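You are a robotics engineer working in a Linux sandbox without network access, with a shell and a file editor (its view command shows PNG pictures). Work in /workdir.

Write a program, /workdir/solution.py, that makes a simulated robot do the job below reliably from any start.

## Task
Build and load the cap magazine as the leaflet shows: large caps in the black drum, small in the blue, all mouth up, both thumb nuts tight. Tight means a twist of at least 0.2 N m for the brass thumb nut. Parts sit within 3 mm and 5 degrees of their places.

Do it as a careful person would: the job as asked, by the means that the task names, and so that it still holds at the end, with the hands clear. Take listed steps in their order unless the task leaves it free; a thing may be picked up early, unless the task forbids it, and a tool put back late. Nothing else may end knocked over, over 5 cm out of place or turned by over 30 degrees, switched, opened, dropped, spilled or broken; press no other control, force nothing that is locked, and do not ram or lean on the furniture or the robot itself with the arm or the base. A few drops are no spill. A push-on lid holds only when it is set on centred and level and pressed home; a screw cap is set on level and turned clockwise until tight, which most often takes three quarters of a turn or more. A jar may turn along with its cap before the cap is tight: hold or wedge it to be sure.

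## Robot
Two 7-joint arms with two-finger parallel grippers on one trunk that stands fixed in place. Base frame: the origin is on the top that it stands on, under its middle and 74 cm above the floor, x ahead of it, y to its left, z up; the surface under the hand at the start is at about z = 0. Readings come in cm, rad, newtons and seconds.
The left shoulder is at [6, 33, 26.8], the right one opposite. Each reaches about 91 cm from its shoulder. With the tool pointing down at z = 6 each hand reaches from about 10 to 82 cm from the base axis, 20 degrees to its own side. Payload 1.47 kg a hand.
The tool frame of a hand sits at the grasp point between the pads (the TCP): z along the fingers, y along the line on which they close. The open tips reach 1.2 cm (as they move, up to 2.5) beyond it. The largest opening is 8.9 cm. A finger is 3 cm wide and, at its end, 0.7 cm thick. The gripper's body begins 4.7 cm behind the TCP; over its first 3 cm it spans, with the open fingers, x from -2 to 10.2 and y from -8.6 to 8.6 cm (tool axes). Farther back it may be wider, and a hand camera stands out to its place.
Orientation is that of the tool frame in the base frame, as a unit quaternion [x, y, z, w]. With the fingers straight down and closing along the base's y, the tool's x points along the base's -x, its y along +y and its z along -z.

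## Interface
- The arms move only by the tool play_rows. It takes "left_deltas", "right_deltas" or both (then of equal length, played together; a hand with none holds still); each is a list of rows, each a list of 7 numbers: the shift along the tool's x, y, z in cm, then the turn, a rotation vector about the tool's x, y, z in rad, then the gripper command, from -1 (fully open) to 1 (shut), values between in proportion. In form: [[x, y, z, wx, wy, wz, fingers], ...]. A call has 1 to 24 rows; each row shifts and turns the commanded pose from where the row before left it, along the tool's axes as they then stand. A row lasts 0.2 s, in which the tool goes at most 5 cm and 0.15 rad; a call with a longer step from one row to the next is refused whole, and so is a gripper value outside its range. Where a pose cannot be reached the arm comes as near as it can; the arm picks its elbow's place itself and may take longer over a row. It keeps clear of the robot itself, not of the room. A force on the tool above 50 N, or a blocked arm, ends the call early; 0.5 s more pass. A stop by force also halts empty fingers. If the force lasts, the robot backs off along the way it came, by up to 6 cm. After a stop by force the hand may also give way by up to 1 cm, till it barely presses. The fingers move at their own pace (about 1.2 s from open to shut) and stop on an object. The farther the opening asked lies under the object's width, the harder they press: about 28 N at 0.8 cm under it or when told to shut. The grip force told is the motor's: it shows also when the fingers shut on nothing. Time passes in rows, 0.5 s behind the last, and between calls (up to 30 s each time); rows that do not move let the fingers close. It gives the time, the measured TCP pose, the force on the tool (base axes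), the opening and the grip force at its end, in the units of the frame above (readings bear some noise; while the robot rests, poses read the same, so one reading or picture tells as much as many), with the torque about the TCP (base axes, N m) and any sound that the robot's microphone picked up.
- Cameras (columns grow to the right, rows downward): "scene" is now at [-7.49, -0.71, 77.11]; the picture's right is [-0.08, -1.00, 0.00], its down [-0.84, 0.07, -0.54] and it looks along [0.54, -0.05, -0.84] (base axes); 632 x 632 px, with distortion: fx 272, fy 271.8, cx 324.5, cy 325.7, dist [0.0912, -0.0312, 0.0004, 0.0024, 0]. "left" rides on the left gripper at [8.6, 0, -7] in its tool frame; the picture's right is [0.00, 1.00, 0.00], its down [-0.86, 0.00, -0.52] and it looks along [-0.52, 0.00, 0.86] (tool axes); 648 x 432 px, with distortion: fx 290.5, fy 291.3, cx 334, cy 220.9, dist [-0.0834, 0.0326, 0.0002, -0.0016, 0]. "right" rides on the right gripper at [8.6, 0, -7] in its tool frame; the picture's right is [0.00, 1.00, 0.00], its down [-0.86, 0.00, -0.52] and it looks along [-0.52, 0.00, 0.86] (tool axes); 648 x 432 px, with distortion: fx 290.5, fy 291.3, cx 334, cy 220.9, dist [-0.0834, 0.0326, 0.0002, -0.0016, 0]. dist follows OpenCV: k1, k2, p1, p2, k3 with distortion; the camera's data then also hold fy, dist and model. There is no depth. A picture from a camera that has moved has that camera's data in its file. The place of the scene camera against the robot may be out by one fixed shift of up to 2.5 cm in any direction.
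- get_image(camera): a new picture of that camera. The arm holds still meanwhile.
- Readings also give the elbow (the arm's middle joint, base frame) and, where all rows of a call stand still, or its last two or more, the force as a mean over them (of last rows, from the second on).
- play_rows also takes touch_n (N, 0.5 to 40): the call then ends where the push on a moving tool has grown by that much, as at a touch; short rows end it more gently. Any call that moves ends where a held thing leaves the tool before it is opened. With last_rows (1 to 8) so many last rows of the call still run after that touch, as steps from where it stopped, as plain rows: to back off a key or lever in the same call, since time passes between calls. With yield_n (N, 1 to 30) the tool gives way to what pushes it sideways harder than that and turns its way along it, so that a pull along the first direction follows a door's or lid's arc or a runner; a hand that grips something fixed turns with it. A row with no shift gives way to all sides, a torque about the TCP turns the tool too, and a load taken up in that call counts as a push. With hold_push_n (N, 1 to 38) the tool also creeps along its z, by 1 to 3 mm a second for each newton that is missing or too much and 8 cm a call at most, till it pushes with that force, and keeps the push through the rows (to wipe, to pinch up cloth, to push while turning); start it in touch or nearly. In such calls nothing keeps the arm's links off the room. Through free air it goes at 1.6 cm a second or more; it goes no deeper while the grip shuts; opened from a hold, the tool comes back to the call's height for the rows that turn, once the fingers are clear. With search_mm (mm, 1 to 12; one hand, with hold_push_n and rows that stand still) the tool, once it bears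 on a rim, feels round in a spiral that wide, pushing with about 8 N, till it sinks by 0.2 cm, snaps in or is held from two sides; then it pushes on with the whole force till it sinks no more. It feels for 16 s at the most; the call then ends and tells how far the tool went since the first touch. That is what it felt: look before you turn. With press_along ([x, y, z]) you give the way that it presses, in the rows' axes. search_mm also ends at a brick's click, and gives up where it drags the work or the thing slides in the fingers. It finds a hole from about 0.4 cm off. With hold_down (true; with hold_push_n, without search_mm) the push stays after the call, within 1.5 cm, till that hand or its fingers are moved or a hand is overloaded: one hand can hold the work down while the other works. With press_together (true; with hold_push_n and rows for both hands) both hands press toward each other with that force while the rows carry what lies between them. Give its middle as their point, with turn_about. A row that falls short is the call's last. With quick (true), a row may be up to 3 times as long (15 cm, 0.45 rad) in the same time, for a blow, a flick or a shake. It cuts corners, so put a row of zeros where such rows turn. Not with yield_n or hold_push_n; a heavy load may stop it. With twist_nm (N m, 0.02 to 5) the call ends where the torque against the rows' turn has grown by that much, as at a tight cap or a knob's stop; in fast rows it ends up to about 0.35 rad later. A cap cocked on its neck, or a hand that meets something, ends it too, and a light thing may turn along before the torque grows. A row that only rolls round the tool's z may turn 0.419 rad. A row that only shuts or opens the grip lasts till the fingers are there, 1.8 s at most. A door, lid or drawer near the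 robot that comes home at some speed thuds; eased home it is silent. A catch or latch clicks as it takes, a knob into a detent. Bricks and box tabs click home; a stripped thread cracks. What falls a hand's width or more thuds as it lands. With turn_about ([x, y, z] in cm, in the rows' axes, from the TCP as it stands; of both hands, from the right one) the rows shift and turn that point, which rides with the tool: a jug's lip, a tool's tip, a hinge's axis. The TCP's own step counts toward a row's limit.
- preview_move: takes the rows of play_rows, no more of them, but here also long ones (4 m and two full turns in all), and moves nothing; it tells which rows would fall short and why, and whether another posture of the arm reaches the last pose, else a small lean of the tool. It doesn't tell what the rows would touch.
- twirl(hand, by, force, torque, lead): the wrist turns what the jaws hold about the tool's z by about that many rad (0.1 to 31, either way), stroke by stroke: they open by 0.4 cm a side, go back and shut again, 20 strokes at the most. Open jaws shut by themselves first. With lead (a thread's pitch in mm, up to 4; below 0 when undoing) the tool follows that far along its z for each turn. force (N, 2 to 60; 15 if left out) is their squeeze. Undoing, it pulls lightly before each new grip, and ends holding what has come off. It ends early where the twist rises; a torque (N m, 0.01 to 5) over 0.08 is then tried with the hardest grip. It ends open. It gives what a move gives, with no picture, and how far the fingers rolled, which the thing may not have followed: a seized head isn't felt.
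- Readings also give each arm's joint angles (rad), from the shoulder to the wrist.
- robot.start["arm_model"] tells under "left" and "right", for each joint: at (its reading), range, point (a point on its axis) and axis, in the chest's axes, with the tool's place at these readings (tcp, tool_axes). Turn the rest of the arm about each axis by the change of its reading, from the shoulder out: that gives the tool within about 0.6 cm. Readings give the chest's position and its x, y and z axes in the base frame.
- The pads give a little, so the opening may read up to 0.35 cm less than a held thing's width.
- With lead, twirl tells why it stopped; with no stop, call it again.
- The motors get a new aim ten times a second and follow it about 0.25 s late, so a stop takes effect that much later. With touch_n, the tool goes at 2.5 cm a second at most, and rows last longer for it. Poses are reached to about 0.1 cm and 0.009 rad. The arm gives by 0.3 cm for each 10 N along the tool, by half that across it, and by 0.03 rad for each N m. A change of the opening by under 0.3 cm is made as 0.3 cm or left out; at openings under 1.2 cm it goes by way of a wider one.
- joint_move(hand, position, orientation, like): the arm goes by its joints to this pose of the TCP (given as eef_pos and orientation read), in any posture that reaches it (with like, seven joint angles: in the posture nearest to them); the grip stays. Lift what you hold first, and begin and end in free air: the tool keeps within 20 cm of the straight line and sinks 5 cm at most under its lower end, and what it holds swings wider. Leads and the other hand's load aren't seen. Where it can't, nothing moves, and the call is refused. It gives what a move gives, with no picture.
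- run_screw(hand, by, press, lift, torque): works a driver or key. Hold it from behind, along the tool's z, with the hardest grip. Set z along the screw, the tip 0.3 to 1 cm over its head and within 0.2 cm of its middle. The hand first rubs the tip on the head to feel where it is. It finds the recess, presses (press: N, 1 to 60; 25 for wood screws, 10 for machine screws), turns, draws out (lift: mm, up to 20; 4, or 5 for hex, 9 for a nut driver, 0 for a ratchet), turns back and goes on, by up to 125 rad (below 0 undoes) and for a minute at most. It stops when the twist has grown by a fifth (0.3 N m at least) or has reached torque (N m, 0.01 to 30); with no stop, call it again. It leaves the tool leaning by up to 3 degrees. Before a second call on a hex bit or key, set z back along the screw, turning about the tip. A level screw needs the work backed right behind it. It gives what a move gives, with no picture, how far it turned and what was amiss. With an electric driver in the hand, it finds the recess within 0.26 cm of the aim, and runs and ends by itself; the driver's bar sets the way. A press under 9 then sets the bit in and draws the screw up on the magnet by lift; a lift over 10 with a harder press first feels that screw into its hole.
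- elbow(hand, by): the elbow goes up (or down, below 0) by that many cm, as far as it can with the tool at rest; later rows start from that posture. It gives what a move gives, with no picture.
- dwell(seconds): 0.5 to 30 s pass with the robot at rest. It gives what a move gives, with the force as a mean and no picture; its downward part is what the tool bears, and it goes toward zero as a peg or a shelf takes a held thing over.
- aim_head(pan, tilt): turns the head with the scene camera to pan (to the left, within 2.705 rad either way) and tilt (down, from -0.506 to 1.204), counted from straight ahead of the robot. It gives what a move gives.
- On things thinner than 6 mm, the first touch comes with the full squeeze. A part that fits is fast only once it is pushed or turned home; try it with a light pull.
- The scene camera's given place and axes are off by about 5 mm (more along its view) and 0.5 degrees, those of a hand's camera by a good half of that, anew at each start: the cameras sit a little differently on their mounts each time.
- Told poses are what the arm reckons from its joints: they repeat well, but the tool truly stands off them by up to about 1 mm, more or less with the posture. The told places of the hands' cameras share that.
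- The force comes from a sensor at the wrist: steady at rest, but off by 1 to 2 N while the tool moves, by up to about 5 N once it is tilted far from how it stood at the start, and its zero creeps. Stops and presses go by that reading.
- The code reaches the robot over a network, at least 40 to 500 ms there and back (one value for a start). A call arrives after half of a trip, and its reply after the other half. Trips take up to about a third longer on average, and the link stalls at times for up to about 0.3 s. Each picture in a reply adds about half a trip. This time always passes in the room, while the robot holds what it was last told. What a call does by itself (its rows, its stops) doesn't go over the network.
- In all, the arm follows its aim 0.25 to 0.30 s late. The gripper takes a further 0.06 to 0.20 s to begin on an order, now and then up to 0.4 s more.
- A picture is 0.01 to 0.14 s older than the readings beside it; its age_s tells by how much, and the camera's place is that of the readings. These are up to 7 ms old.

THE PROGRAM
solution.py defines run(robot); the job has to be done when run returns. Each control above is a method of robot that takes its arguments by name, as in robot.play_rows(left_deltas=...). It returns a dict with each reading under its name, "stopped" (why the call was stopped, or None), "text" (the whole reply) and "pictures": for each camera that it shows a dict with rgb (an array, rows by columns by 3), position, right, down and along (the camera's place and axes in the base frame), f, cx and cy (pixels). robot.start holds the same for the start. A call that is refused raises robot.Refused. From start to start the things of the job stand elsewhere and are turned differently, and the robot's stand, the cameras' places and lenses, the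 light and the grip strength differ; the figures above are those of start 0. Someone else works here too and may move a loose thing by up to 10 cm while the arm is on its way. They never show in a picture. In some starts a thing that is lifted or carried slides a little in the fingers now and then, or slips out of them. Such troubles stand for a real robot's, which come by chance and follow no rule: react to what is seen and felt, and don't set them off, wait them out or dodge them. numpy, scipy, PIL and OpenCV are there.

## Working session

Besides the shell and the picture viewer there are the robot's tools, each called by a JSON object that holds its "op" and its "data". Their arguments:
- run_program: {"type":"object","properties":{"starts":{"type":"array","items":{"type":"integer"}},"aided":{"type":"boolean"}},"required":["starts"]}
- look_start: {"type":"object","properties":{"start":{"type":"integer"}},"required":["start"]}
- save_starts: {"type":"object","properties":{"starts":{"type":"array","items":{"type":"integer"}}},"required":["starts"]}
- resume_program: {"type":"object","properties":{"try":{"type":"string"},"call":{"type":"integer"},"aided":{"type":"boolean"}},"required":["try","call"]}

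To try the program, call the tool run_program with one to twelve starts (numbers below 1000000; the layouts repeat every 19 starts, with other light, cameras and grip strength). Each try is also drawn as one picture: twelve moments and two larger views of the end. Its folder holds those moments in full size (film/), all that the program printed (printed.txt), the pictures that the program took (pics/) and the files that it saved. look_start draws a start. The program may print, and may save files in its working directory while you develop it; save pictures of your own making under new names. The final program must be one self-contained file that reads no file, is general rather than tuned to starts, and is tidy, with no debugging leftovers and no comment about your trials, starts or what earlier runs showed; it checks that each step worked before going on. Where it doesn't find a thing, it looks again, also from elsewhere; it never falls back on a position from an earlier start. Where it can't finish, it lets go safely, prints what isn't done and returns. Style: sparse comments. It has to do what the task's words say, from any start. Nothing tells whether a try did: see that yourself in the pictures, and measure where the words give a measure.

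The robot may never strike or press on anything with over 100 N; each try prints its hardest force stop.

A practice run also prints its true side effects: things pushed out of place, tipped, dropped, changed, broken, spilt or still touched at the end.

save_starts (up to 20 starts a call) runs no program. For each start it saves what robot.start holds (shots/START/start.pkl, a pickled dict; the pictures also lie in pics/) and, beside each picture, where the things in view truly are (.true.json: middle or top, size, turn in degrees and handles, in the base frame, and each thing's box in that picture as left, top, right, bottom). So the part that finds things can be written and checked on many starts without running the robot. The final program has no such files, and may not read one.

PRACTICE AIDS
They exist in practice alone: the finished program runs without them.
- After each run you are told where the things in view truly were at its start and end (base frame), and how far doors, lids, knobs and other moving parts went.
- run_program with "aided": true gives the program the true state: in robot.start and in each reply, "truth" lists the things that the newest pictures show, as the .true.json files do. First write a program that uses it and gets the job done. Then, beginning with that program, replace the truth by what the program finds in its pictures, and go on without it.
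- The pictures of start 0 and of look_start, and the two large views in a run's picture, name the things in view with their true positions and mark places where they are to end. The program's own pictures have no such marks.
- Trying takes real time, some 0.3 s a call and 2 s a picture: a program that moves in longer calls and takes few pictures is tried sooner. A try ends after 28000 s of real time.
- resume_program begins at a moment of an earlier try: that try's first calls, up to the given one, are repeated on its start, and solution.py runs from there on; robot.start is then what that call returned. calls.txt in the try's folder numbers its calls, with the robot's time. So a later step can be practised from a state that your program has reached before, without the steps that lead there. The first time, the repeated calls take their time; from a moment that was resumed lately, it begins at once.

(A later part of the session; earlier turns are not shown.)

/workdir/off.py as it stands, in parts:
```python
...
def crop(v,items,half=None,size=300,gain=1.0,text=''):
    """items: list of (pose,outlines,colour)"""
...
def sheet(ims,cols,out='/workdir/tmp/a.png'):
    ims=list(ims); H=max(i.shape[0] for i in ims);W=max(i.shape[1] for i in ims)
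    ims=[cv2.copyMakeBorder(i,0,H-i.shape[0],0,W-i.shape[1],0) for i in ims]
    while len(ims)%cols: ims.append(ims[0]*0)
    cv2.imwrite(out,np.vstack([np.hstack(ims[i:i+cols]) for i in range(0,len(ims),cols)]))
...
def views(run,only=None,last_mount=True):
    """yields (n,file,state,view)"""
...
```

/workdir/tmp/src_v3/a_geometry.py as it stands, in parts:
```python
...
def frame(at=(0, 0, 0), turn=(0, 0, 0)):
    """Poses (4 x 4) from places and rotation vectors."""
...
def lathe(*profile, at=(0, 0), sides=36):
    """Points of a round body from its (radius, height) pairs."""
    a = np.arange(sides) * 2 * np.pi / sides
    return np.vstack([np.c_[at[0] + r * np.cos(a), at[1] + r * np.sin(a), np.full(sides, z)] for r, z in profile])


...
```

```bash
cd /workdir; cat tmp/mock_all.txt | cut -c1-200 | tail -25; grep -n -B4 "TROUBLE" runs/020_start50/log.txt | cut -c1-260 | head -60
```

```text
0 OK   t=648 think=18 calls=265 takes=17 rescues=0 maxcost=4.5 {} [] drops 0
1 OK   t=675 think=31 calls=278 takes=18 rescues=1 maxcost=10.2 {} [] drops 0
2 OK   t=664 think=18 calls=270 takes=18 rescues=1 maxcost=10.1 {} [] drops 0
3 OK   t=646 think=20 calls=260 takes=17 rescues=0 maxcost=3.9 {} [] drops 0
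4 OK   t=627 think=20 calls=254 takes=17 rescues=0 maxcost=5.0 {} [] drops 0
5 OK   t=648 think=16 calls=261 takes=17 rescues=0 maxcost=2.5 {} [] drops 0
6 OK   t=630 think=16 calls=255 takes=17 rescues=0 maxcost=2.9 {} [] drops 0
7 OK   t=649 think=19 calls=263 takes=17 rescues=0 maxcost=4.8 {} [] drops 0
8 OK   t=655 think=17 calls=269 takes=17 rescues=0 maxcost=5.1 {'there is no place to look from': 1} [] drops 0
9 OK   t=662 think=17 calls=265 takes=17 rescues=0 maxcost=3.4 {} [] drops 0
10 OK   t=629 think=16 calls=255 takes=17 rescues=0 maxcost=5.1 {} [] drops 0
11 OK   t=665 think=16 calls=274 takes=18 rescues=1 maxcost=9.7 {} [] drops 0
12 OK   t=683 think=29 calls=279 takes=18 rescues=1 maxcost=23.2 {} [] drops 0
13 OK   t=644 think=17 calls=261 takes=17 rescues=0 maxcost=7.3 {} [] drops 0
14 OK   t=631 think=13 calls=253 takes=17 rescues=0 maxcost=2.5 {} [] drops 0
15 OK   t=674 think=30 calls=276 takes=18 rescues=1 maxcost=11.5 {} [] drops 0
16 OK   t=675 think=28 calls=270 takes=17 rescues=0 maxcost=4.5 {} [] drops 0
17 OK   t=629 think=23 calls=254 takes=17 rescues=0 maxcost=5.3 {} [] drops 0
18 OK   t=638 think=21 calls=260 takes=17 rescues=0 maxcost=5.1 {} [] drops 0
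31-[23] joint_move REFUSED it found no way there; nothing moved
32-[24] t=52.3 play_rows r n=2  [31.91 -3.8  28.03] yaw -30.2 tilt 19.9 w=8.88 gf=0.0 F=[0.3, -0.4, 0.6] q=[0.7, -0.2, -0.0, 2.1, 0.3, 1.4, -2.0]  
33-[25] joint_move REFUSED it found no way there; nothing moved
34-[26] t=54.7 play_rows r n=8  [ 7.49 11.18 22.31] yaw -1.0 tilt 33.6 w=8.88 gf=0.1 F=[0.6, -0.5, 0.5] q=[1.0, 0.0, 0.3, 2.1, 0.6, 1.3, -2.1]  {'right hand out of reach, approached as far as the arm can': 'row 7 (row 7: the arm would meet the other arm; short
35:  TROUBLE in go: the arm fell short
36-[27] t=55.7 play_rows r n=5  [ 7.54 11.15 22.32] yaw -1.1 tilt 33.6 w=8.88 gf=0.0 F=[0.5, -0.6, 0.4] q=[1.0, 0.0, 0.3, 2.1, 0.6, 1.3, -2.1]  {'right hand out of reach, approached as far as the arm can': 'row 1 (row 1: the arm would meet the other arm; short
37:  TROUBLE in go: the arm fell short
--
43-[32] t=66.1 joint_move r n=0  [26.06 28.32 22.39] yaw 165.2 tilt 0.3 w=8.88 gf=0.1 F=[-0.1, -0.3, 0.2] q=[1.2, 0.6, 0.0, 1.2, -0.0, 1.3, 1.5]  
44-[33] picture right
45-  absorb: [1, 1, 1, 2, 1, 6, 6] odd [] unseen 516
46-[34] t=68.6 play_rows r n=8  [15.49 17.11 20.9 ] yaw -179.9 tilt 8.7 w=8.88 gf=0.0 F=[0.3, -0.1, 0.0] q=[1.2, 0.2, 0.2, 1.9, 0.1, 1.1, 1.3]  {'right hand out of reach, approached as far as the arm can': 'row 4 (row 4: the arm would meet the other arm; short
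47:  TROUBLE in go: the arm fell short
--
301-  plan small cap [ 21.46 -15.9    0.8 ] ('left', np.float64(1.18), '[ 21.69 -15.83   3.41] yaw -165.0 tilt 11.5', '')
302-[190] t=275.0 play_rows l n=6  [ 21.73 -15.84   7.63] yaw -164.8 tilt 11.6 w=2.21 gf=0.1 F=[-0.2, 0.2, 0.6] q=[1.2, 0.4, 0.0, 2.0, 0.3, 0.8, 1.3]  
303-[191] picture left
304-  absorb: [0, 0, 1, 2, 2, 0, 4] odd [] unseen 361
305:  TROUBLE in examine: the small cap is not where it was
--
375-=== fill small cap [ 29.97 -12.11   1.9 ] yaw -90.2 tilt 0.0
376-  plan small cap [  2.47 -24.5    0.8 ] ('right', np.float64(24.26), '[  1.83 -23.39   3.13] yaw -60.0 tilt 31.5', 'RESCUE w 1.30')
377-[240] t=339.9 joint_move l n=0  [36.88 33.11 39.  ] yaw 179.9 tilt 0.3 w=2.21 gf=0.1 F=[0.2, -0.4, 0.3] q=[0.0, -0.5, -0.0, 2.1, 0.0, 1.6, -0.0]  
378-[241] t=342.0 joint_move l n=0  [19.94 60.74 38.99] yaw -117.1 tilt 0.3 w=2.21 gf=0.0 F=[0.7, -0.3, 0.2] q=[-1.1, -0.5, -0.0, 2.1, 0.0, 1.6, -0.0]  
379:  TROUBLE in go: there is no free way
```

View /workdir/runs/020_start53/film.png

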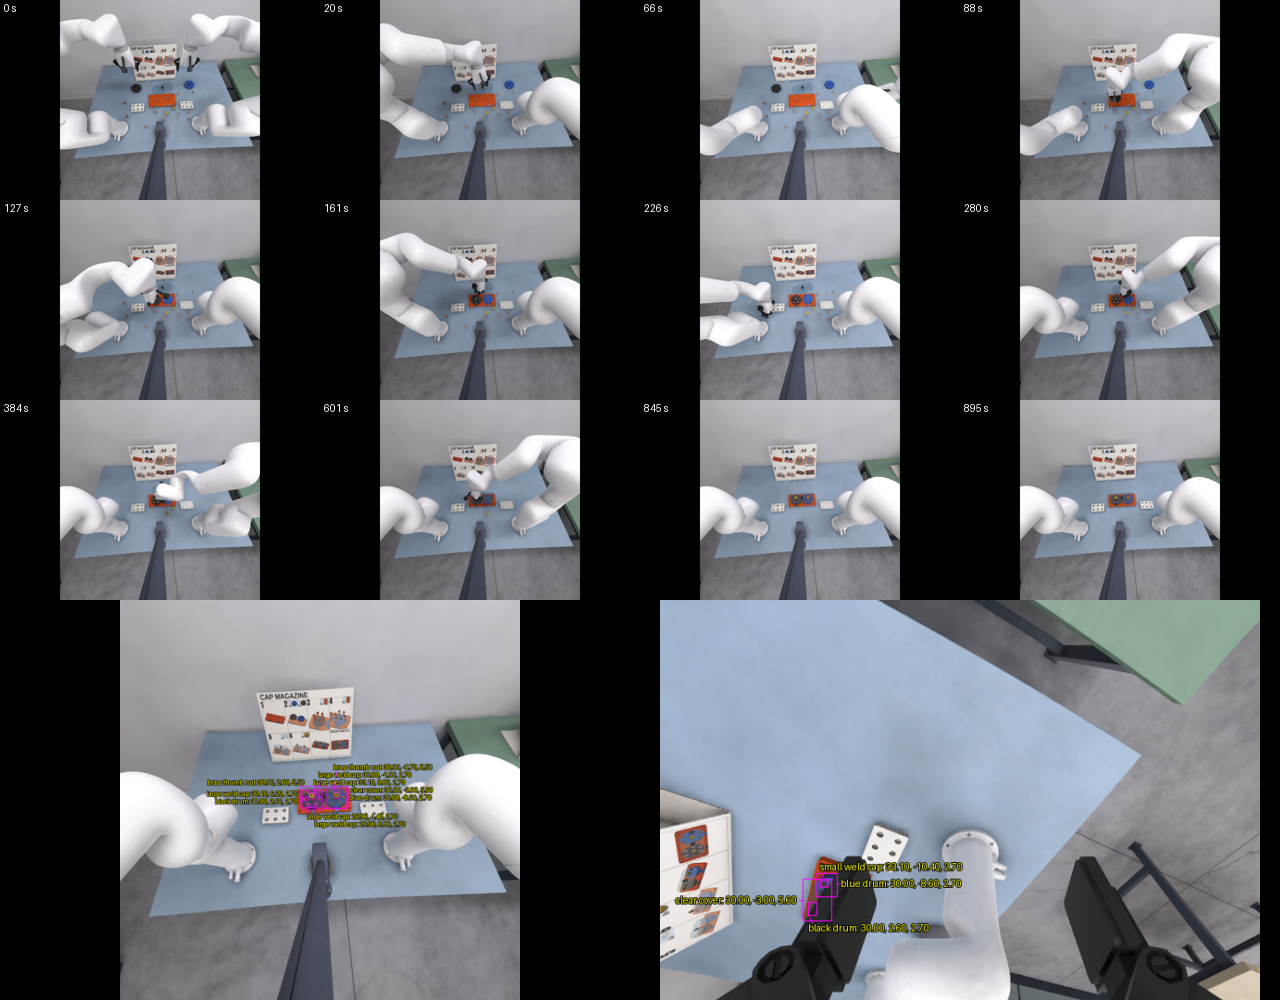

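```bash
cd /workdir; n=$(grep -n "=== fill cover" runs/020_start53/log.txt | cut -d: -f1); tail -n +$n runs/020_start53/log.txt | sed 's/q=\[[^]]*\]//' | cut -c1-330 | head -110
```

```text
=== fill cover [30.02 -2.98  4.1 ] yaw -0.2 tilt 0.0
  plan cover [43.94 -4.25  1.55] ('right', np.float64(0.54), '[43.94 -4.25  3.7 ] yaw -166.5 tilt 0.0', '')
[273] t=384.1 play_rows r n=1  [26.69 -3.04 12.08] yaw -179.9 tilt 20.1 w=3.4 gf=0.1 F=[0.1, -0.5, -0.3]   
[274] t=386.1 joint_move r n=0  [44.   -4.3   7.86] yaw -166.7 tilt 0.3 w=3.4 gf=0.1 F=[0.6, -0.4, 0.0]   
[275] picture right
  absorb: [0, 0, 1, 2, 2, 0, 0] odd [] unseen 187
  examine cover [43.92 -4.29  0.  ] yaw 13.5 tilt 0.0 0.55 moved 0.05 TRUE clear cover d=[-0.02 -0.01  0.05] dyaw 0.5 tilt 0
  plan cover [43.92 -4.29  1.55] ('right', np.float64(0.17), '[43.92 -4.29  3.7 ] yaw -166.5 tilt 0.0', '')
[276] t=387.6 play_rows r n=2  [43.84 -4.33  6.33] yaw -166.2 tilt 0.3 w=3.4 gf=0.0 F=[0.3, -0.6, 0.0]   
[277] preview every row is in reach
[278] t=389.5 play_rows r n=6 {'touch_n': 5} [43.91 -4.31  3.66] yaw -166.4 tilt 0.1 w=3.4 gf=0.0 F=[0.3, -0.6, -0.1]   
[279] t=390.7 play_rows r n=1  [43.9  -4.32  3.66] yaw -166.4 tilt 0.1 w=2.39 gf=21.4 F=[0.2, -0.5, 0.2]   
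[280] t=391.9 play_rows r n=3  [43.92 -4.29  7.91] yaw -166.4 tilt 0.1 w=2.39 gf=21.3 F=[0.0, -0.4, -1.3]   
[281] t=393.8 play_rows r n=6  [30.   -3.01 10.04] yaw 179.5 tilt 0.3 w=2.39 gf=20.8 F=[0.2, -0.4, -1.4]   
[282] picture right
  held cover fit shift [-0.   -0.    0.09] 0.4 TRUE clear cover d=[-0.01 -0.03  0.07] dyaw 0.5 tilt 0
[283] t=394.8 play_rows r n=1 {'touch_n': 5} [30.06 -2.99  9.48] yaw 179.5 tilt 0.3 w=2.39 gf=21.5 F=[0.1, -0.6, -1.2]   
[284] t=397.4 play_rows r n=8 {'touch_n': 5} [29.99 -2.95  7.7 ] yaw 179.5 tilt 0.4 w=2.39 gf=21.5 F=[0.3, -0.2, 0.3]  STOP stopped in row 8 (right hand): the force on the tool changed by as much as was asked; the commanded pose now lies on the row's line, as far along as the tool got 
[285] t=398.4 play_rows r n=1  [29.99 -2.95  7.69] yaw 179.5 tilt 0.4 w=3.31 gf=0.0 F=[0.2, -0.4, 0.2]   
[286] t=399.8 play_rows r n=4  [30.01 -3.01 12.42] yaw 179.5 tilt 0.5 w=3.31 gf=0.2 F=[0.3, -0.3, 0.1]   
[287] picture right
  confirm True ['TRUE clear cover d=[-0.02 -0.02 -0.05] dyaw 0.2 tilt 0'] []
=== fill thumb nut [30.04  2.62  4.6 ] yaw -0.2 tilt 0.0
  plan thumb nut [ 20.99 -12.92   0.9 ] ('right', np.float64(0.72), '[ 20.99 -12.92   3.09] yaw 180.0 tilt 0.0', '')
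[288] t=401.7 play_rows r n=5  [ 20.95 -12.94   7.31] yaw -180.0 tilt 0.3 w=3.6 gf=0.0 F=[0.3, -0.4, 0.3]   
[289] picture right
  absorb: [0, 0, 0, 2, 2, 0, 0] odd [] unseen 187
  examine thumb nut [ 21.03 -12.97  -0.  ] yaw -0.0 tilt 0.0 0.79 moved 0.06 TRUE brass thumb nut d=[-0.03 -0.03  0.  ] dyaw 0.0 tilt 0
  plan thumb nut [ 21.03 -12.97   0.9 ] ('right', np.float64(0.61), '[ 21.03 -12.97   3.09] yaw 180.0 tilt 0.0', '')
[290] t=403.5 play_rows r n=2  [ 20.97 -12.98   5.1 ] yaw -179.9 tilt 0.4 w=3.6 gf=0.0 F=[0.1, -0.4, 0.1]   
[291] preview every row is in reach
[292] t=405.1 play_rows r n=5 {'touch_n': 5} [ 21.06 -13.     3.1 ] yaw 180.0 tilt 0.1 w=3.6 gf=0.2 F=[0.1, -0.5, -0.1]   
[293] t=406.6 play_rows r n=1  [ 21.06 -13.     3.11] yaw 180.0 tilt 0.1 w=2.68 gf=21.0 F=[0.3, -0.5, 0.1]   
[294] t=407.9 play_rows r n=3  [ 21.09 -13.02   7.33] yaw 179.9 tilt 0.3 w=2.68 gf=21.5 F=[0.1, -0.8, -0.4]   
[295] t=410.8 play_rows r n=10  [30.03  2.68  9.42] yaw -180.0 tilt 0.2 w=2.68 gf=21.3 F=[0.3, -0.3, -0.2]   
[296] picture right
  held thumb nut fit shift [0.   0.   0.06] 0.0 TRUE brass thumb nut d=[-0.1  -0.01 -0.01] dyaw 0.0 tilt 0
[297] t=411.8 play_rows r n=1 {'touch_n': 5} [30.12  2.47  8.93] yaw 179.7 tilt 0.2 w=2.68 gf=21.6 F=[-0.2, -0.3, -0.6]   
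[298] t=413.2 play_rows r n=6 {'touch_n': 5} [30.04  2.59  8.47] yaw 179.9 tilt 0.1 w=2.68 gf=21.7 F=[0.4, -1.3, 0.4]  STOP stopped in row 4 (right hand): the force on the tool changed by as much as was asked; the commanded pose now lies on the row's line, as far along as the tool got 
[299] t=475.9 twirl r n=0 {'by': 31, 'force': 15, 'torque': 0.3, 'lead': 1.25} [30.02  2.57  8.06] yaw 79.3 tilt 0.4 w=4.12 gf=0.1 F=[0.3, -0.6, 0.4]   {'fingers rolled': 17.453, 'strokes': 7}
[300] t=537.8 twirl r n=0 {'by': 31, 'force': 15, 'torque': 0.3, 'lead': 1.25} [30.03  2.61  7.64] yaw 89.4 tilt 0.6 w=4.12 gf=0.2 F=[0.4, -0.7, -0.1]   {'fingers rolled': 15.533, 'strokes': 6}
[301] t=600.7 twirl r n=0 {'by': 31, 'force': 15, 'torque': 0.3, 'lead': 1.25} [29.97  2.67  7.44] yaw -53.0 tilt 1.1 w=4.12 gf=0.1 F=[0.2, -0.6, 0.2]   {'fingers rolled': 9.652, 'strokes': 7}
[302] t=648.9 twirl r n=0 {'by': 31, 'force': 15, 'torque': 0.3, 'lead': 1.25} [30.02  2.58  7.16] yaw -89.6 tilt 0.6 w=4.12 gf=0.0 F=[-0.1, -0.4, 0.0]  STOP the twist at the wrist rose to the torque asked for {'fingers rolled': 4.625, 'strokes': 7}
[303] t=650.3 play_rows r n=4  [29.95  2.54 11.94] yaw -89.5 tilt 0.5 w=4.12 gf=0.1 F=[-0.4, -0.4, 0.2]   
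[304] picture right
  confirm True ['TRUE brass thumb nut d=[-0.04 -0.02  0.  ] dyaw 0.0 tilt 0'] []
=== fill thumb nut [30.   -8.58  4.6 ] yaw -0.2 tilt 0.0
  plan thumb nut [16.47 -6.46  0.9 ] ('right', np.float64(0.53), '[16.47 -6.46  3.09] yaw -75.0 tilt 0.0', '')
[305] t=651.5 play_rows r n=1  [29.96  2.54 11.91] yaw -89.6 tilt 0.6 w=3.6 gf=0.0 F=[-0.3, -0.4, 0.1]   
[306] t=653.1 play_rows r n=5  [16.47 -6.43  7.23] yaw -75.0 tilt 0.1 w=3.6 gf=0.1 F=[0.0, -0.7, 0.2]   
[307] picture right
  absorb: [0, 0, 0, 2, 1, 0, 0] odd [] unseen 187
  examine thumb nut [16.41 -6.5   0.  ] yaw -0.0 tilt 0.0 0.78 moved 0.07 TRUE brass thumb nut d=[13.59  9.1   4.6 ] dyaw 0.0 tilt 0
  plan thumb nut [16.41 -6.5   0.9 ] ('right', np.float64(0.39), '[16.41 -6.5   3.09] yaw -75.0 tilt 0.0', '')
[308] t=654.7 play_rows r n=2  [16.44 -6.56  5.17] yaw -75.0 tilt 0.0 w=3.6 gf=0.0 F=[0.0, -0.5, 0.2]   
[309] preview every row is in reach
[310] t=656.3 play_rows r n=5 {'touch_n': 5} [16.4  -6.47  3.05] yaw -75.0 tilt 0.0 w=3.6 gf=0.1 F=[-0.3, -0.4, 0.1]   
[311] t=657.7 play_rows r n=1  [16.41 -6.46  3.05] yaw -75.0 tilt 0.1 w=2.75 gf=22.8 F=[0.1, -0.8, 0.6]   
[312] t=659.0 play_rows r n=3  [16.37 -6.51  7.22] yaw -75.0 tilt 0.1 w=1.8 gf=0.1 F=[0.1, -0.6, 0.3]  STOP stopped in row 3 (right hand): the held thing left the tool; the commanded pose is now the measured one 
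  TROUBLE in take: stopped in row 3 (right hand): the held thing left the tool; the commanded pose is now the measured one
[313] t=660.9 play_rows r n=1  [16.37 -6.51  7.21] yaw -75.0 tilt 0.1 w=8.87 gf=0.1 F=[-0.1, -0.9, 0.1]   
[314] t=662.7 joint_move r n=0  [18.4  -8.49 14.31] yaw -44.8 tilt 20.2 w=8.87 gf=0.2 F=[0.2, -0.4, 0.5]   
[315] picture right
  absorb: [0, 0, 0, 2, 1, 0, 0] odd [('thumb nut', [14.4, -6.8, 1.4], 0.0, np.float64(0.6))] unseen 202
  plan thumb nut [14.41 -6.81  1.35] ('right', np.float64(11.89), '[14.64 -6.79  3.29] yaw 5.0 tilt 11.5', 'RESCUE w 2.70')
[316] t=665.1 play_rows r n=1  [18.4  -8.53 14.2 ] yaw -44.9 tilt 20.1 w=3.64 gf=0.0 F=[-0.1, -0.6, 0.1]   
[317] t=666.5 joint_move r n=0  [14.66 -6.74  7.5 ] yaw 5.2 tilt 11.6 w=3.64 gf=0.2 F=[0.2, -0.3, 0.4]   
[318] picture right
  absorb: [0, 0, 0, 2, 1, 0, 0] odd [('thumb nut', [14.5, -6.8, 1.3], 0.0, 0.74)] unseen 187
  examine thumb nut [15.35 -6.77  1.35] yaw -175.4 tilt 90.0 0.74 moved 0.06 TRUE brass thumb nut d=[15.55  9.44  4.15] dyaw 0.0 tilt 0
  plan thumb nut [14.45 -6.84  1.35] ('right', np.float64(11.73), '[14.68 -6.82  3.29] yaw 4.6 tilt 11.5', 'RESCUE w 2.70')
[319] t=668.1 play_rows r n=2  [14.62 -6.97  6.22] yaw 4.4 tilt 11.1 w=3.64 gf=0.1 F=[0.1, -0.6, 0.1]   
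[320] preview every row is in reach
[321] t=670.0 play_rows r n=6 {'touch_n': 5} [14.71 -6.85  3.31] yaw 4.4 tilt 11.6 w=3.64 gf=0.1 F=[0.2, -0.5, 0.6]   
[322] t=671.7 play_rows r n=1  [14.68 -6.83  3.26] yaw 4.4 tilt 11.7 w=2.68 gf=25.2 F=[0.2, -0.7, 0.1]   
[323] t=673.1 play_rows r n=3  [14.72 -6.82  7.52] yaw 4.4 tilt 11.6 w=1.87 gf=0.0 F=[0.2, -0.8, 0.2]  STOP stopped in row 3 (right hand): the held thing left the tool; the commanded pose is now the measured one 
  TROUBLE in take: stopped in row 3 (right hand): the held thing left the tool; the commanded pose is now the measured one
[324] t=675.0 play_rows r n=1  [14.7  -6.84  7.49] yaw 4.4 tilt 11.6 w=8.84 gf=0.1 F=[0.1, -0.7, 0.2]   
[325] t=676.3 play_rows r n=3  [17.58 -6.86 14.27] yaw -0.0 tilt 19.9 w=8.84 gf=0.1 F=[0.0, -0.5, 0.2]   
[326] picture right
  absorb: [0, 0, 0, 2, 1, 0, 0] odd [] unseen 201
  plan thumb nut [11.45 -7.21  0.9 ] ('right', np.float64(4.51), '[11.45 -7.21  3.09] yaw 15.0 tilt 0.0', '')
[327] t=678.5 play_rows r n=1  [17.59 -6.84 14.26] yaw -0.0 tilt 19.9 w=3.67 gf=0.0 F=[0.1, -0.5, 0.1]   
[328] t=679.8 joint_move r n=0  [11.46 -7.25  7.3 ] yaw 14.7 tilt 0.2 w=3.67 gf=0.0 F=[-0.1, -0.7, 0.3]   
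[329] picture right
  absorb: [0, 0, 0, 2, 1, 0, 0] odd [] unseen 187
  examine thumb nut [11.03 -7.43  0.  ] yaw -0.0 tilt 0.0 0.61 moved 0.47 TRUE brass thumb nut d=[18.97 10.03  4.6 ] dyaw 0.0 tilt 0
  plan thumb nut [11.03 -7.43  0.9 ] ('right', np.float64(4.76), '[11.03 -7.43  3.09] yaw 15.0 tilt 0.0', '')
[330] t=681.4 play_rows r n=2  [11.08 -7.48  5.09] yaw 15.2 tilt 0.3 w=3.67 gf=0.0 F=[0.1, -0.7, 0.0]   
[331] preview every row is in reach
[332] t=683.0 play_rows r n=5 {'touch_n': 5} [10.98 -7.38  3.09] yaw 15.2 tilt 0.5 w=3.67 gf=0.0 F=[-0.1, -0.3, 0.5]   
[333] t=684.2 play_rows r n=1  [10.96 -7.42  3.08] yaw 15.2 tilt 0.5 w=2.75 gf=20.9 F=[0.0, -0.7, 0.5]   
[334] t=685.4 play_rows r n=3  [10.93 -7.52  7.25] yaw 15.2 tilt 0.4 w=2.75 gf=20.8 F=[0.1, -0.5, -0.8]   
[335] t=687.7 play_rows r n=8  [30.05 -8.53  9.48] yaw -15.2 tilt 0.6 w=2.75 gf=21.3 F=[-0.1, -0.5, -0.6]   
[336] picture right
  held thumb nut fit shift [ 0.    0.   -0.11] 0.0 TRUE brass thumb nut d=[-0.11 11.11 -1.8 ] dyaw 0.0 tilt 0
[337] t=688.7 play_rows r n=1 {'touch_n': 5} [29.87 -8.54  9.14] yaw -15.2 tilt 0.6 w=2.75 gf=21.0 F=[-0.1, -0.8, -0.5]   
[338] t=690.2 play_rows r n=6 {'touch_n': 5} [30.04 -8.62  8.58] yaw -14.6 tilt 0.1 w=2.75 gf=21.2 F=[-0.1, -0.5, -0.7]  STOP stopped in row 5 (right hand): the force on the tool changed by as much as was asked; the commanded pose now lies on the row's line, as far along as the tool got 
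[339] t=756.5 twirl r n=0 {'by': 31, 'force': 15, 'torque': 0.3, 'lead': 1.25} [30.02 -8.62  8.29] yaw -115.4 tilt 0.6 w=1.8 gf=25.9 F=[-0.1, -0.3, 0.2]  STOP the grip shut on nothing {'fingers rolled': 17.453, 'strokes': 6}
[340] t=764.7 twirl r n=0 {'by': -31, 'force': 15, 'torque': 1.0, 'lead': -1.25} [29.97 -8.66  8.76] yaw 24.5 tilt 0.6 w=1.8 gf=25.8 F=[-0.1, -0.7, -0.5]  STOP it has come off its thread and is still held {'fingers rolled': -2.443, 'strokes': 2}
  TROUBLE in advance: the thumb nut does not run down its stud
[341] t=766.0 play_rows r n=1  [29.96 -8.68  9.54] yaw 24.5 tilt 0.6 w=1.8 gf=0.1 F=[0.1, -0.5, 0.2]   
[342] t=767.9 play_rows r n=1  [29.96 -8.68  9.53] yaw 24.5 tilt 0.6 w=8.84 gf=0.1 F=[0.1, -0.5, 0.1]   
[343] t=770.3 play_rows r n=9  [32.74 -9.4  14.21] yaw -14.8 tilt 20.0 w=8.84 gf=0.1 F=[0.3, -0.5, 0.0]   
[344] picture right
  absorb: [0, 0, 0, 2, 0, 0, 0] odd [] unseen 228
[345] t=772.7 joint_move r n=0  [30.77 -5.77 14.27] yaw -75.4 tilt 20.0 w=8.84 gf=0.1 F=[0.2, -0.3, 0.2]   
[346] picture right
  absorb: [0, 0, 0, 2, 0, 0, 0] odd [] unseen 225
[347] t=775.7 joint_move r n=0  [ 28.44 -10.24  20.16] yaw -134.9 tilt 20.1 w=8.84 gf=0.0 F=[-0.1, -0.5, 0.0]   
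```

```bash
cd /workdir; ls runs/020_start53/pics | grep png | tail -32 | tr '\n' ' '; n=$(grep -n "^\[347\]" runs/020_start53/log.txt | cut -d: -f1); tail -n +$n runs/020_start53/log.txt | sed 's/q=\[[^]]*\]//' | cut -c1-200 | grep -v "picture" | head -40; cat > tmp/v1.py <<'E'
import sys; sys.path.insert(0,'/workdir')
from off import *
ims=[]
for n,f,s,v in views('020_start53',only=[289,307,315,318,326,329,336,344,346]):
    at={289:(21,-13,0),307:(16.4,-6.5,0),315:(14.4,-6.8,0),318:(14.4,-6.8,0),326:(11.2,-7.3,0),329:(11,-7.4,0),336:(30,-8.6,6.4),344:(30,-8.6,4.6),346:(30,-8.6,4.6)}[n]
    ims.append(crop(v,[(frame(at),[lathe((2,0),(2,1.8))],(0,0,0))],size=320,text=str(n)))
sheet(ims,5)
E
python tmp/v1.py
```

```text
326_right.png 328_right.png 336_right.png 348_right.png 351_right.png 359_right.png 362_right.png 370_right.png 373_right.png 381_right.png 390_right.png 392_right.png 394_right.png 396_right.png 398_right.png 402_right.png 405_right.png 407_right.png 409_right.png 411_right.png 413_right.png 415_right.png 418_right.png 420_right.png 423_right.png 428_left.png 430_left.png 433_right.png 435_right.png 437_right.png 440_left.png 443_left.png [347] t=775.7 joint_move r n=0  [ 28.44 -10.24  20.16] yaw -134.9 tilt 20.1 w=8.84 gf=0.0 F=[-0.1, -0.5, 0.0]   
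  absorb: [0, 0, 0, 2, 0, 0, 0] odd [] unseen 224
[349] t=778.8 joint_move r n=0  [27.15 -2.98 14.25] yaw -179.8 tilt 20.0 w=8.84 gf=0.1 F=[0.0, -0.5, 0.0]   
  absorb: [0, 0, 0, 2, 0, 0, 0] odd [] unseen 223
[351] t=782.2 joint_move r n=0  [ 54.13 -32.94  23.17] yaw 120.3 tilt 20.0 w=8.84 gf=0.0 F=[0.1, -0.5, 0.0]   
  absorb: [0, 0, 0, 2, 0, 0, 0] odd [] unseen 145
  TROUBLE in go: there is no free way
[353] t=789.9 play_rows r n=2  [ 54.13 -33.1   26.14] yaw 120.3 tilt 20.0 w=8.84 gf=0.1 F=[-0.1, -0.4, -0.1]   
[354] t=792.6 joint_move r n=0  [51.09 24.41 26.12] yaw -149.9 tilt 20.0 w=8.84 gf=0.1 F=[0.1, -0.4, -0.5]   
[355] t=794.4 play_rows r n=2  [50.96 24.66 23.23] yaw -149.9 tilt 20.0 w=8.84 gf=0.0 F=[0.0, -0.7, -0.3]   
  absorb: [0, 0, 0, 2, 0, 0, 0] odd [] unseen 107
  TROUBLE in go: there is no free way
[357] t=802.1 joint_move r n=0  [ 20.95 -15.    23.21] yaw 134.9 tilt 19.9 w=8.84 gf=0.0 F=[-0.1, -0.7, -0.4]   
  absorb: [0, 0, 0, 2, 0, 0, 0] odd [] unseen 781
[359] t=804.6 joint_move r n=0  [ 43.18 -23.73  23.16] yaw 90.1 tilt 20.0 w=8.84 gf=0.0 F=[0.3, -0.5, -0.1]   
  absorb: [0, 0, 0, 2, 0, 0, 0] odd [] unseen 670
[361] t=807.5 joint_move r n=0  [25.57  5.3  22.36] yaw 119.9 tilt 0.2 w=8.84 gf=0.1 F=[0.2, -0.6, -0.2]   
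  absorb: [0, 0, 0, 2, 0, 0, 0] odd [] unseen 549
[363] t=814.6 joint_move r n=0  [  5.97 -15.66  23.14] yaw 15.0 tilt 20.1 w=8.84 gf=0.3 F=[0.4, -0.6, -0.2]   
  absorb: [0, 0, 0, 2, 0, 0, 0] odd [] unseen 505
[365] t=817.8 joint_move r n=0  [54.    3.52 23.06] yaw -29.9 tilt 20.2 w=8.84 gf=0.1 F=[0.3, -0.4, -0.4]   
  absorb: [0, 0, 0, 2, 0, 0, 0] odd [] unseen 487
[367] t=820.6 joint_move r n=0  [ 30.38 -48.08  23.15] yaw -105.0 tilt 20.0 w=8.84 gf=0.0 F=[0.0, -0.8, -0.2]   
  absorb: [0, 0, 0, 2, 0, 0, 0] odd [] unseen 360
[369] t=825.6 joint_move r n=0  [ 36.95 -33.04  39.01] yaw -180.0 tilt 0.3 w=8.84 gf=0.1 F=[0.0, -0.7, -0.3]   
[370] t=828.6 joint_move r n=0  [ 8.63  8.96 21.94] yaw -14.8 tilt 34.5 w=8.84 gf=0.0 F=[0.0, -0.7, -0.2]   
  absorb: [0, 0, 0, 2, 0, 0, 0] odd [] unseen 301
[372] t=831.3 joint_move r n=0  [32.93 27.37 23.14] yaw -45.1 tilt 19.9 w=8.84 gf=0.0 F=[0.2, -0.5, -0.2]   
  absorb: [0, 0, 0, 2, 0, 0, 0] odd [] unseen 209
  TROUBLE in go: there is no free way
[374] t=840.0 joint_move r n=0  [ 36.96 -33.09  38.95] yaw -180.0 tilt 0.1 w=8.84 gf=0.1 F=[0.2, -0.6, -0.3]   
[375] t=842.3 joint_move r n=0  [ 21.28 -49.07  22.37] yaw -150.0 tilt 0.1 w=8.84 gf=0.0 F=[0.3, -0.6, -0.2]   
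  absorb: [0, 0, 0, 2, 0, 0, 0] odd [] unseen 173
[377] t=845.0 joint_move r n=0  [ 20.03 -60.67  39.01] yaw 116.7 tilt 0.0 w=8.84 gf=0.0 F=[-0.3, -0.8, -0.3]   
[378] t=846.8 play_rows l n=1  [20.05 60.62 38.94] yaw -117.1 tilt 0.1 w=8.87 gf=0.0 F=[-0.1, -0.3, 0.0]   
[379] t=848.7 joint_move l n=0  [18.15 45.24 22.34] yaw -135.0 tilt 0.1 w=8.87 gf=0.1 F=[0.1, -0.2, 0.1]   
  absorb: [0, 0, 0, 2, 0, 0, 0] odd [] unseen 102
[381] t=852.2 joint_move l n=0  [59.79 28.96 23.13] yaw 165.3 tilt 19.9 w=8.87 gf=0.1 F=[-0.3, -0.1, 0.1]   
  absorb: [0, 0, 0, 2, 0, 0, 0] odd [] unseen 49
  TROUBLE in go: there is no free way
```

View /workdir/tmp/a.png

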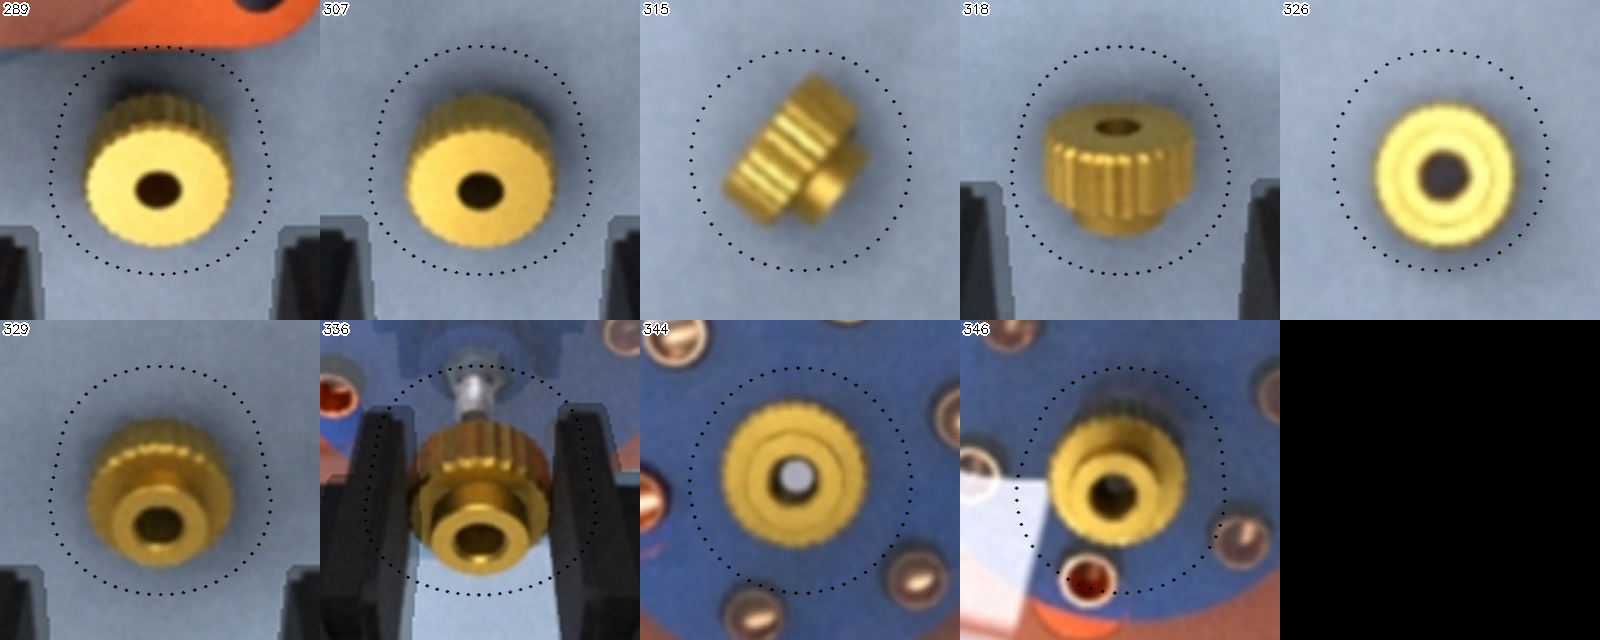

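```bash
cd /workdir; grep -h "twirl" runs/020_start50/log.txt runs/0{09,10,11}*/log.txt | sed 's/q=\[[^]]*\]//; s/{.by[^}]*}//' | cut -c1-220; echo; grep -B2 "held thing left" runs/*/log.txt | grep -v "TROUBLE" | sed 's/q=\[[^]]*\]//; s/F=\[[^]]*\]//; s/; the commanded.*//' | cut -c6-200; echo; grep -B1 "fell short" runs/020_start53/log.txt | grep play_rows | cut -c1-420
```

```text
[310] t=512.2 twirl r n=0  [30.    2.59  7.97] yaw 89.0 tilt 0.3 w=4.12 gf=0.0 F=[0.1, -0.3, 0.4]   {'fingers rolled': 17.279, 'strokes': 7}
[311] t=574.0 twirl r n=0  [30.04  2.65  7.61] yaw 89.0 tilt 0.8 w=4.12 gf=0.0 F=[0.0, -0.1, 0.1]   {'fingers rolled': 15.708, 'strokes': 6}
[312] t=609.5 twirl r n=0  [30.08  2.64  7.3 ] yaw -147.1 tilt 0.5 w=4.12 gf=0.0 F=[0.1, -0.1, 0.2]  STOP the twist at the wrist rose to the torque asked for {'fingers rolled': 4.922, 'strokes': 4}
[327] t=688.9 twirl r n=0  [30.01 -8.62  7.93] yaw 69.9 tilt 0.6 w=4.12 gf=0.0 F=[0.2, -0.2, 0.0]   {'fingers rolled': 18.151, 'strokes': 7}
[328] t=750.5 twirl r n=0  [29.96 -8.6   7.6 ] yaw 59.9 tilt 1.1 w=4.12 gf=0.1 F=[0.1, -0.1, 0.1]   {'fingers rolled': 15.882, 'strokes': 6}
[329] t=816.4 twirl r n=0  [29.89 -8.97  7.34] yaw 59.7 tilt 0.7 w=4.16 gf=0.0 F=[-0.3, -0.3, 0.1]   {'fingers rolled': 12.566, 'strokes': 7}
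[330] t=851.9 twirl r n=0  [30.   -8.55  7.31] yaw 94.1 tilt 0.6 w=4.12 gf=0.1 F=[-0.1, -0.4, 0.1]  STOP the twist at the wrist rose to the torque asked for {'fingers rolled': 2.461, 'strokes': 4}
[157] t=327.2 twirl r n=0  [35.07  2.54  8.05] yaw 74.9 tilt 0.7 w=4.11 gf=0.0 F=[-0.8, 0.6, 0.7]   {'fingers rolled': 17.802, 'strokes': 7}
[158] t=388.9 twirl r n=0  [34.99  2.51  7.74] yaw 74.6 tilt 0.5 w=4.11 gf=0.0 F=[-0.4, 0.0, 0.2]   {'fingers rolled': 15.708, 'strokes': 6}
[159] t=458.1 twirl r n=0  [34.99  2.62  7.59] yaw -43.4 tilt 0.3 w=4.11 gf=0.1 F=[-1.1, -0.5, 0.3]  STOP the twist at the wrist rose to the torque asked for {'fingers rolled': 7.854, 'strokes': 8}
[186] t=559.8 twirl l n=0  [34.92 -8.61  8.04] yaw -65.3 tilt 0.9 w=4.11 gf=0.1 F=[-0.4, 0.6, 0.3]   {'fingers rolled': 19.199, 'strokes': 7}
[187] t=621.2 twirl l n=0  [34.89 -8.65  7.92] yaw -65.3 tilt 1.3 w=4.11 gf=0.3 F=[-0.3, 0.5, 0.1]   {'fingers rolled': 15.708, 'strokes': 6}
[188] t=646.0 twirl l n=0  [34.97 -8.64  7.84] yaw -8.4 tilt 1.0 w=4.11 gf=0.1 F=[-0.2, 0.6, 0.3]  STOP the twist at the wrist rose to the torque asked for {'fingers rolled': 2.321, 'strokes': 3}

009_start5/log.txt-[169] t=474.2 play_rows l n=4 {'touch_n': 5} [37.52 37.16  3.11] yaw -165.4 tilt 0.5 w=3.67 gf=0.0    
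009_start5/log.txt-[170] t=476.1 play_rows l n=1  [37.51 37.17  3.1 ] yaw -165.4 tilt 0.5 w=2.69 gf=27.8    
009_start5/log.txt:[171] t=477.3 play_rows l n=3  [37.45 37.16  7.32] yaw -165.3 tilt 0.5 w=1.63 gf=0.1   STOP stopped in row 3 (left hand): the held thing left the tool

012_start13/log.txt-[46] t=111.8 play_rows r n=1  [29.17 24.89  4.06] yaw -72.2 tilt 0.2 w=2.55 gf=17.1    
012_start13/log.txt-[47] t=113.5 play_rows r n=3  [29.18 24.81  8.14] yaw -72.2 tilt 0.3 w=2.55 gf=17.1    
012_start13/log.txt:[48] t=115.9 play_rows r n=11  [38.33 11.7  10.4 ] yaw -89.4 tilt 0.6 w=1.71 gf=0.0   STOP stopped in row 6 (right hand): the held thing left the tool

012_start13/log.txt-[151] t=306.4 play_rows l n=1  [75.53 21.61  3.17] yaw 179.9 tilt 0.5 w=1.57 gf=16.1    
012_start13/log.txt-[152] t=307.9 play_rows l n=3  [75.53 21.57  7.33] yaw 179.9 tilt 0.4 w=1.57 gf=16.2    
012_start13/log.txt:[153] t=310.0 play_rows l n=10  [65.9   7.61  8.21] yaw 171.1 tilt 0.6 w=0.73 gf=0.0   STOP stopped in row 6 (left hand): the held thing left the tool
012_start13/log.txt:  skip stopped in row 6 (left hand): the held thing left the tool

013_start13/log.txt-[174] t=787.2 play_rows r n=1  [52.98 18.98  3.58] yaw 180.0 tilt 11.8 w=1.57 gf=18.5    
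013_start13/log.txt-[175] t=788.8 play_rows r n=3  [52.96 18.95  7.7 ] yaw 180.0 tilt 11.8 w=1.57 gf=17.4    
013_start13/log.txt:[176] t=791.4 play_rows r n=8  [61.07  0.17  8.38] yaw 165.2 tilt 11.7 w=0.64 gf=0.1   STOP stopped in row 8 (right hand): the held thing left the tool

017_start13/log.txt-[283] t=956.2 play_rows r n=4 {'touch_n': 5} [52.2  -4.17  4.67] yaw 127.0 tilt 0.0 w=2.21 gf=0.0   STOP stopped in row 4 (right hand): the force on the tool changed by as muc
017_start13/log.txt-[284] t=957.7 play_rows r n=1  [52.18 -4.17  4.74] yaw 127.1 tilt 0.1 w=1.12 gf=13.3    
017_start13/log.txt:[285] t=959.2 play_rows r n=4  [52.21 -4.22  8.22] yaw 127.0 tilt 0.0 w=0.39 gf=0.1   STOP stopped in row 4 (right hand): the held thing left the tool

020_start53/log.txt-[70] t=132.5 play_rows l n=1  [18.26  3.95  3.36] yaw 75.1 tilt 0.2 w=1.57 gf=21.3    
020_start53/log.txt-[71] t=133.7 play_rows l n=3  [18.25  3.98  7.59] yaw 75.0 tilt 0.2 w=1.57 gf=20.7    
020_start53/log.txt:[72] t=135.7 play_rows l n=7  [30.12 -1.1   8.23] yaw 89.6 tilt 0.5 w=0.68 gf=0.1   STOP stopped in row 7 (left hand): the held thing left the tool

020_start53/log.txt-[310] t=656.3 play_rows r n=5 {'touch_n': 5} [16.4  -6.47  3.05] yaw -75.0 tilt 0.0 w=3.6 gf=0.1    
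020_start53/log.txt-[311] t=657.7 play_rows r n=1  [16.41 -6.46  3.05] yaw -75.0 tilt 0.1 w=2.75 gf=22.8    
020_start53/log.txt:[312] t=659.0 play_rows r n=3  [16.37 -6.51  7.22] yaw -75.0 tilt 0.1 w=1.8 gf=0.1   STOP stopped in row 3 (right hand): the held thing left the tool

020_start53/log.txt-[321] t=670.0 play_rows r n=6 {'touch_n': 5} [14.71 -6.85  3.31] yaw 4.4 tilt 11.6 w=3.64 gf=0.1    
020_start53/log.txt-[322] t=671.7 play_rows r n=1  [14.68 -6.83  3.26] yaw 4.4 tilt 11.7 w=2.68 gf=25.2    
020_start53/log.txt:[323] t=673.1 play_rows r n=3  [14.72 -6.82  7.52] yaw 4.4 tilt 11.6 w=1.87 gf=0.0   STOP stopped in row 3 (right hand): the held thing left the tool

[121] t=199.5 play_rows l n=2  [15.95 28.46 10.48] yaw 165.2 tilt 31.6 w=2.48 gf=0.0 F=[0.0, -0.4, 0.0] q=[0.3, -0.6, 0.0, 3.0, 0.0, 1.4, 0.1]  {'left hand out of reach, approached as far as the arm can': "row 1 (row 1: the arm would meet the robot's body; short by 2.6 cm and 0.0 rad)"}
[122] t=201.1 play_rows l n=5  [15.95 28.46 10.49] yaw 165.2 tilt 31.6 w=2.48 gf=0.2 F=[0.0, -0.4, 0.0] q=[0.3, -0.6, 0.0, 3.0, 0.0, 1.4, 0.1]  {'left hand out of reach, approached as far as the arm can': "row 1 (row 1: the arm would meet the robot's body; short by 0.6 cm and 0.14 rad)"}
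[123] t=202.6 play_rows l n=8  [15.95 28.46 10.49] yaw 165.2 tilt 31.6 w=2.48 gf=0.0 F=[-0.1, -0.1, 0.2] q=[0.3, -0.6, 0.0, 3.0, 0.0, 1.4, 0.1]  {'left hand out of reach, approached as far as the arm can': "row 1 (row 1: the arm would meet the robot's body; short by 0.4 cm and 0.122 rad)"}
[124] t=204.8 play_rows l n=12  [15.84 28.22  9.72] yaw 143.1 tilt 33.9 w=2.48 gf=0.0 F=[-0.2, -0.1, 0.0] q=[0.5, -0.5, 0.1, 2.9, -0.0, 1.3, -0.1]  {'left hand out of reach, approached as far as the arm can': "row 4 (row 4: the arm would meet the robot's body; short by 0.2 cm and 0.105 rad)"}
```

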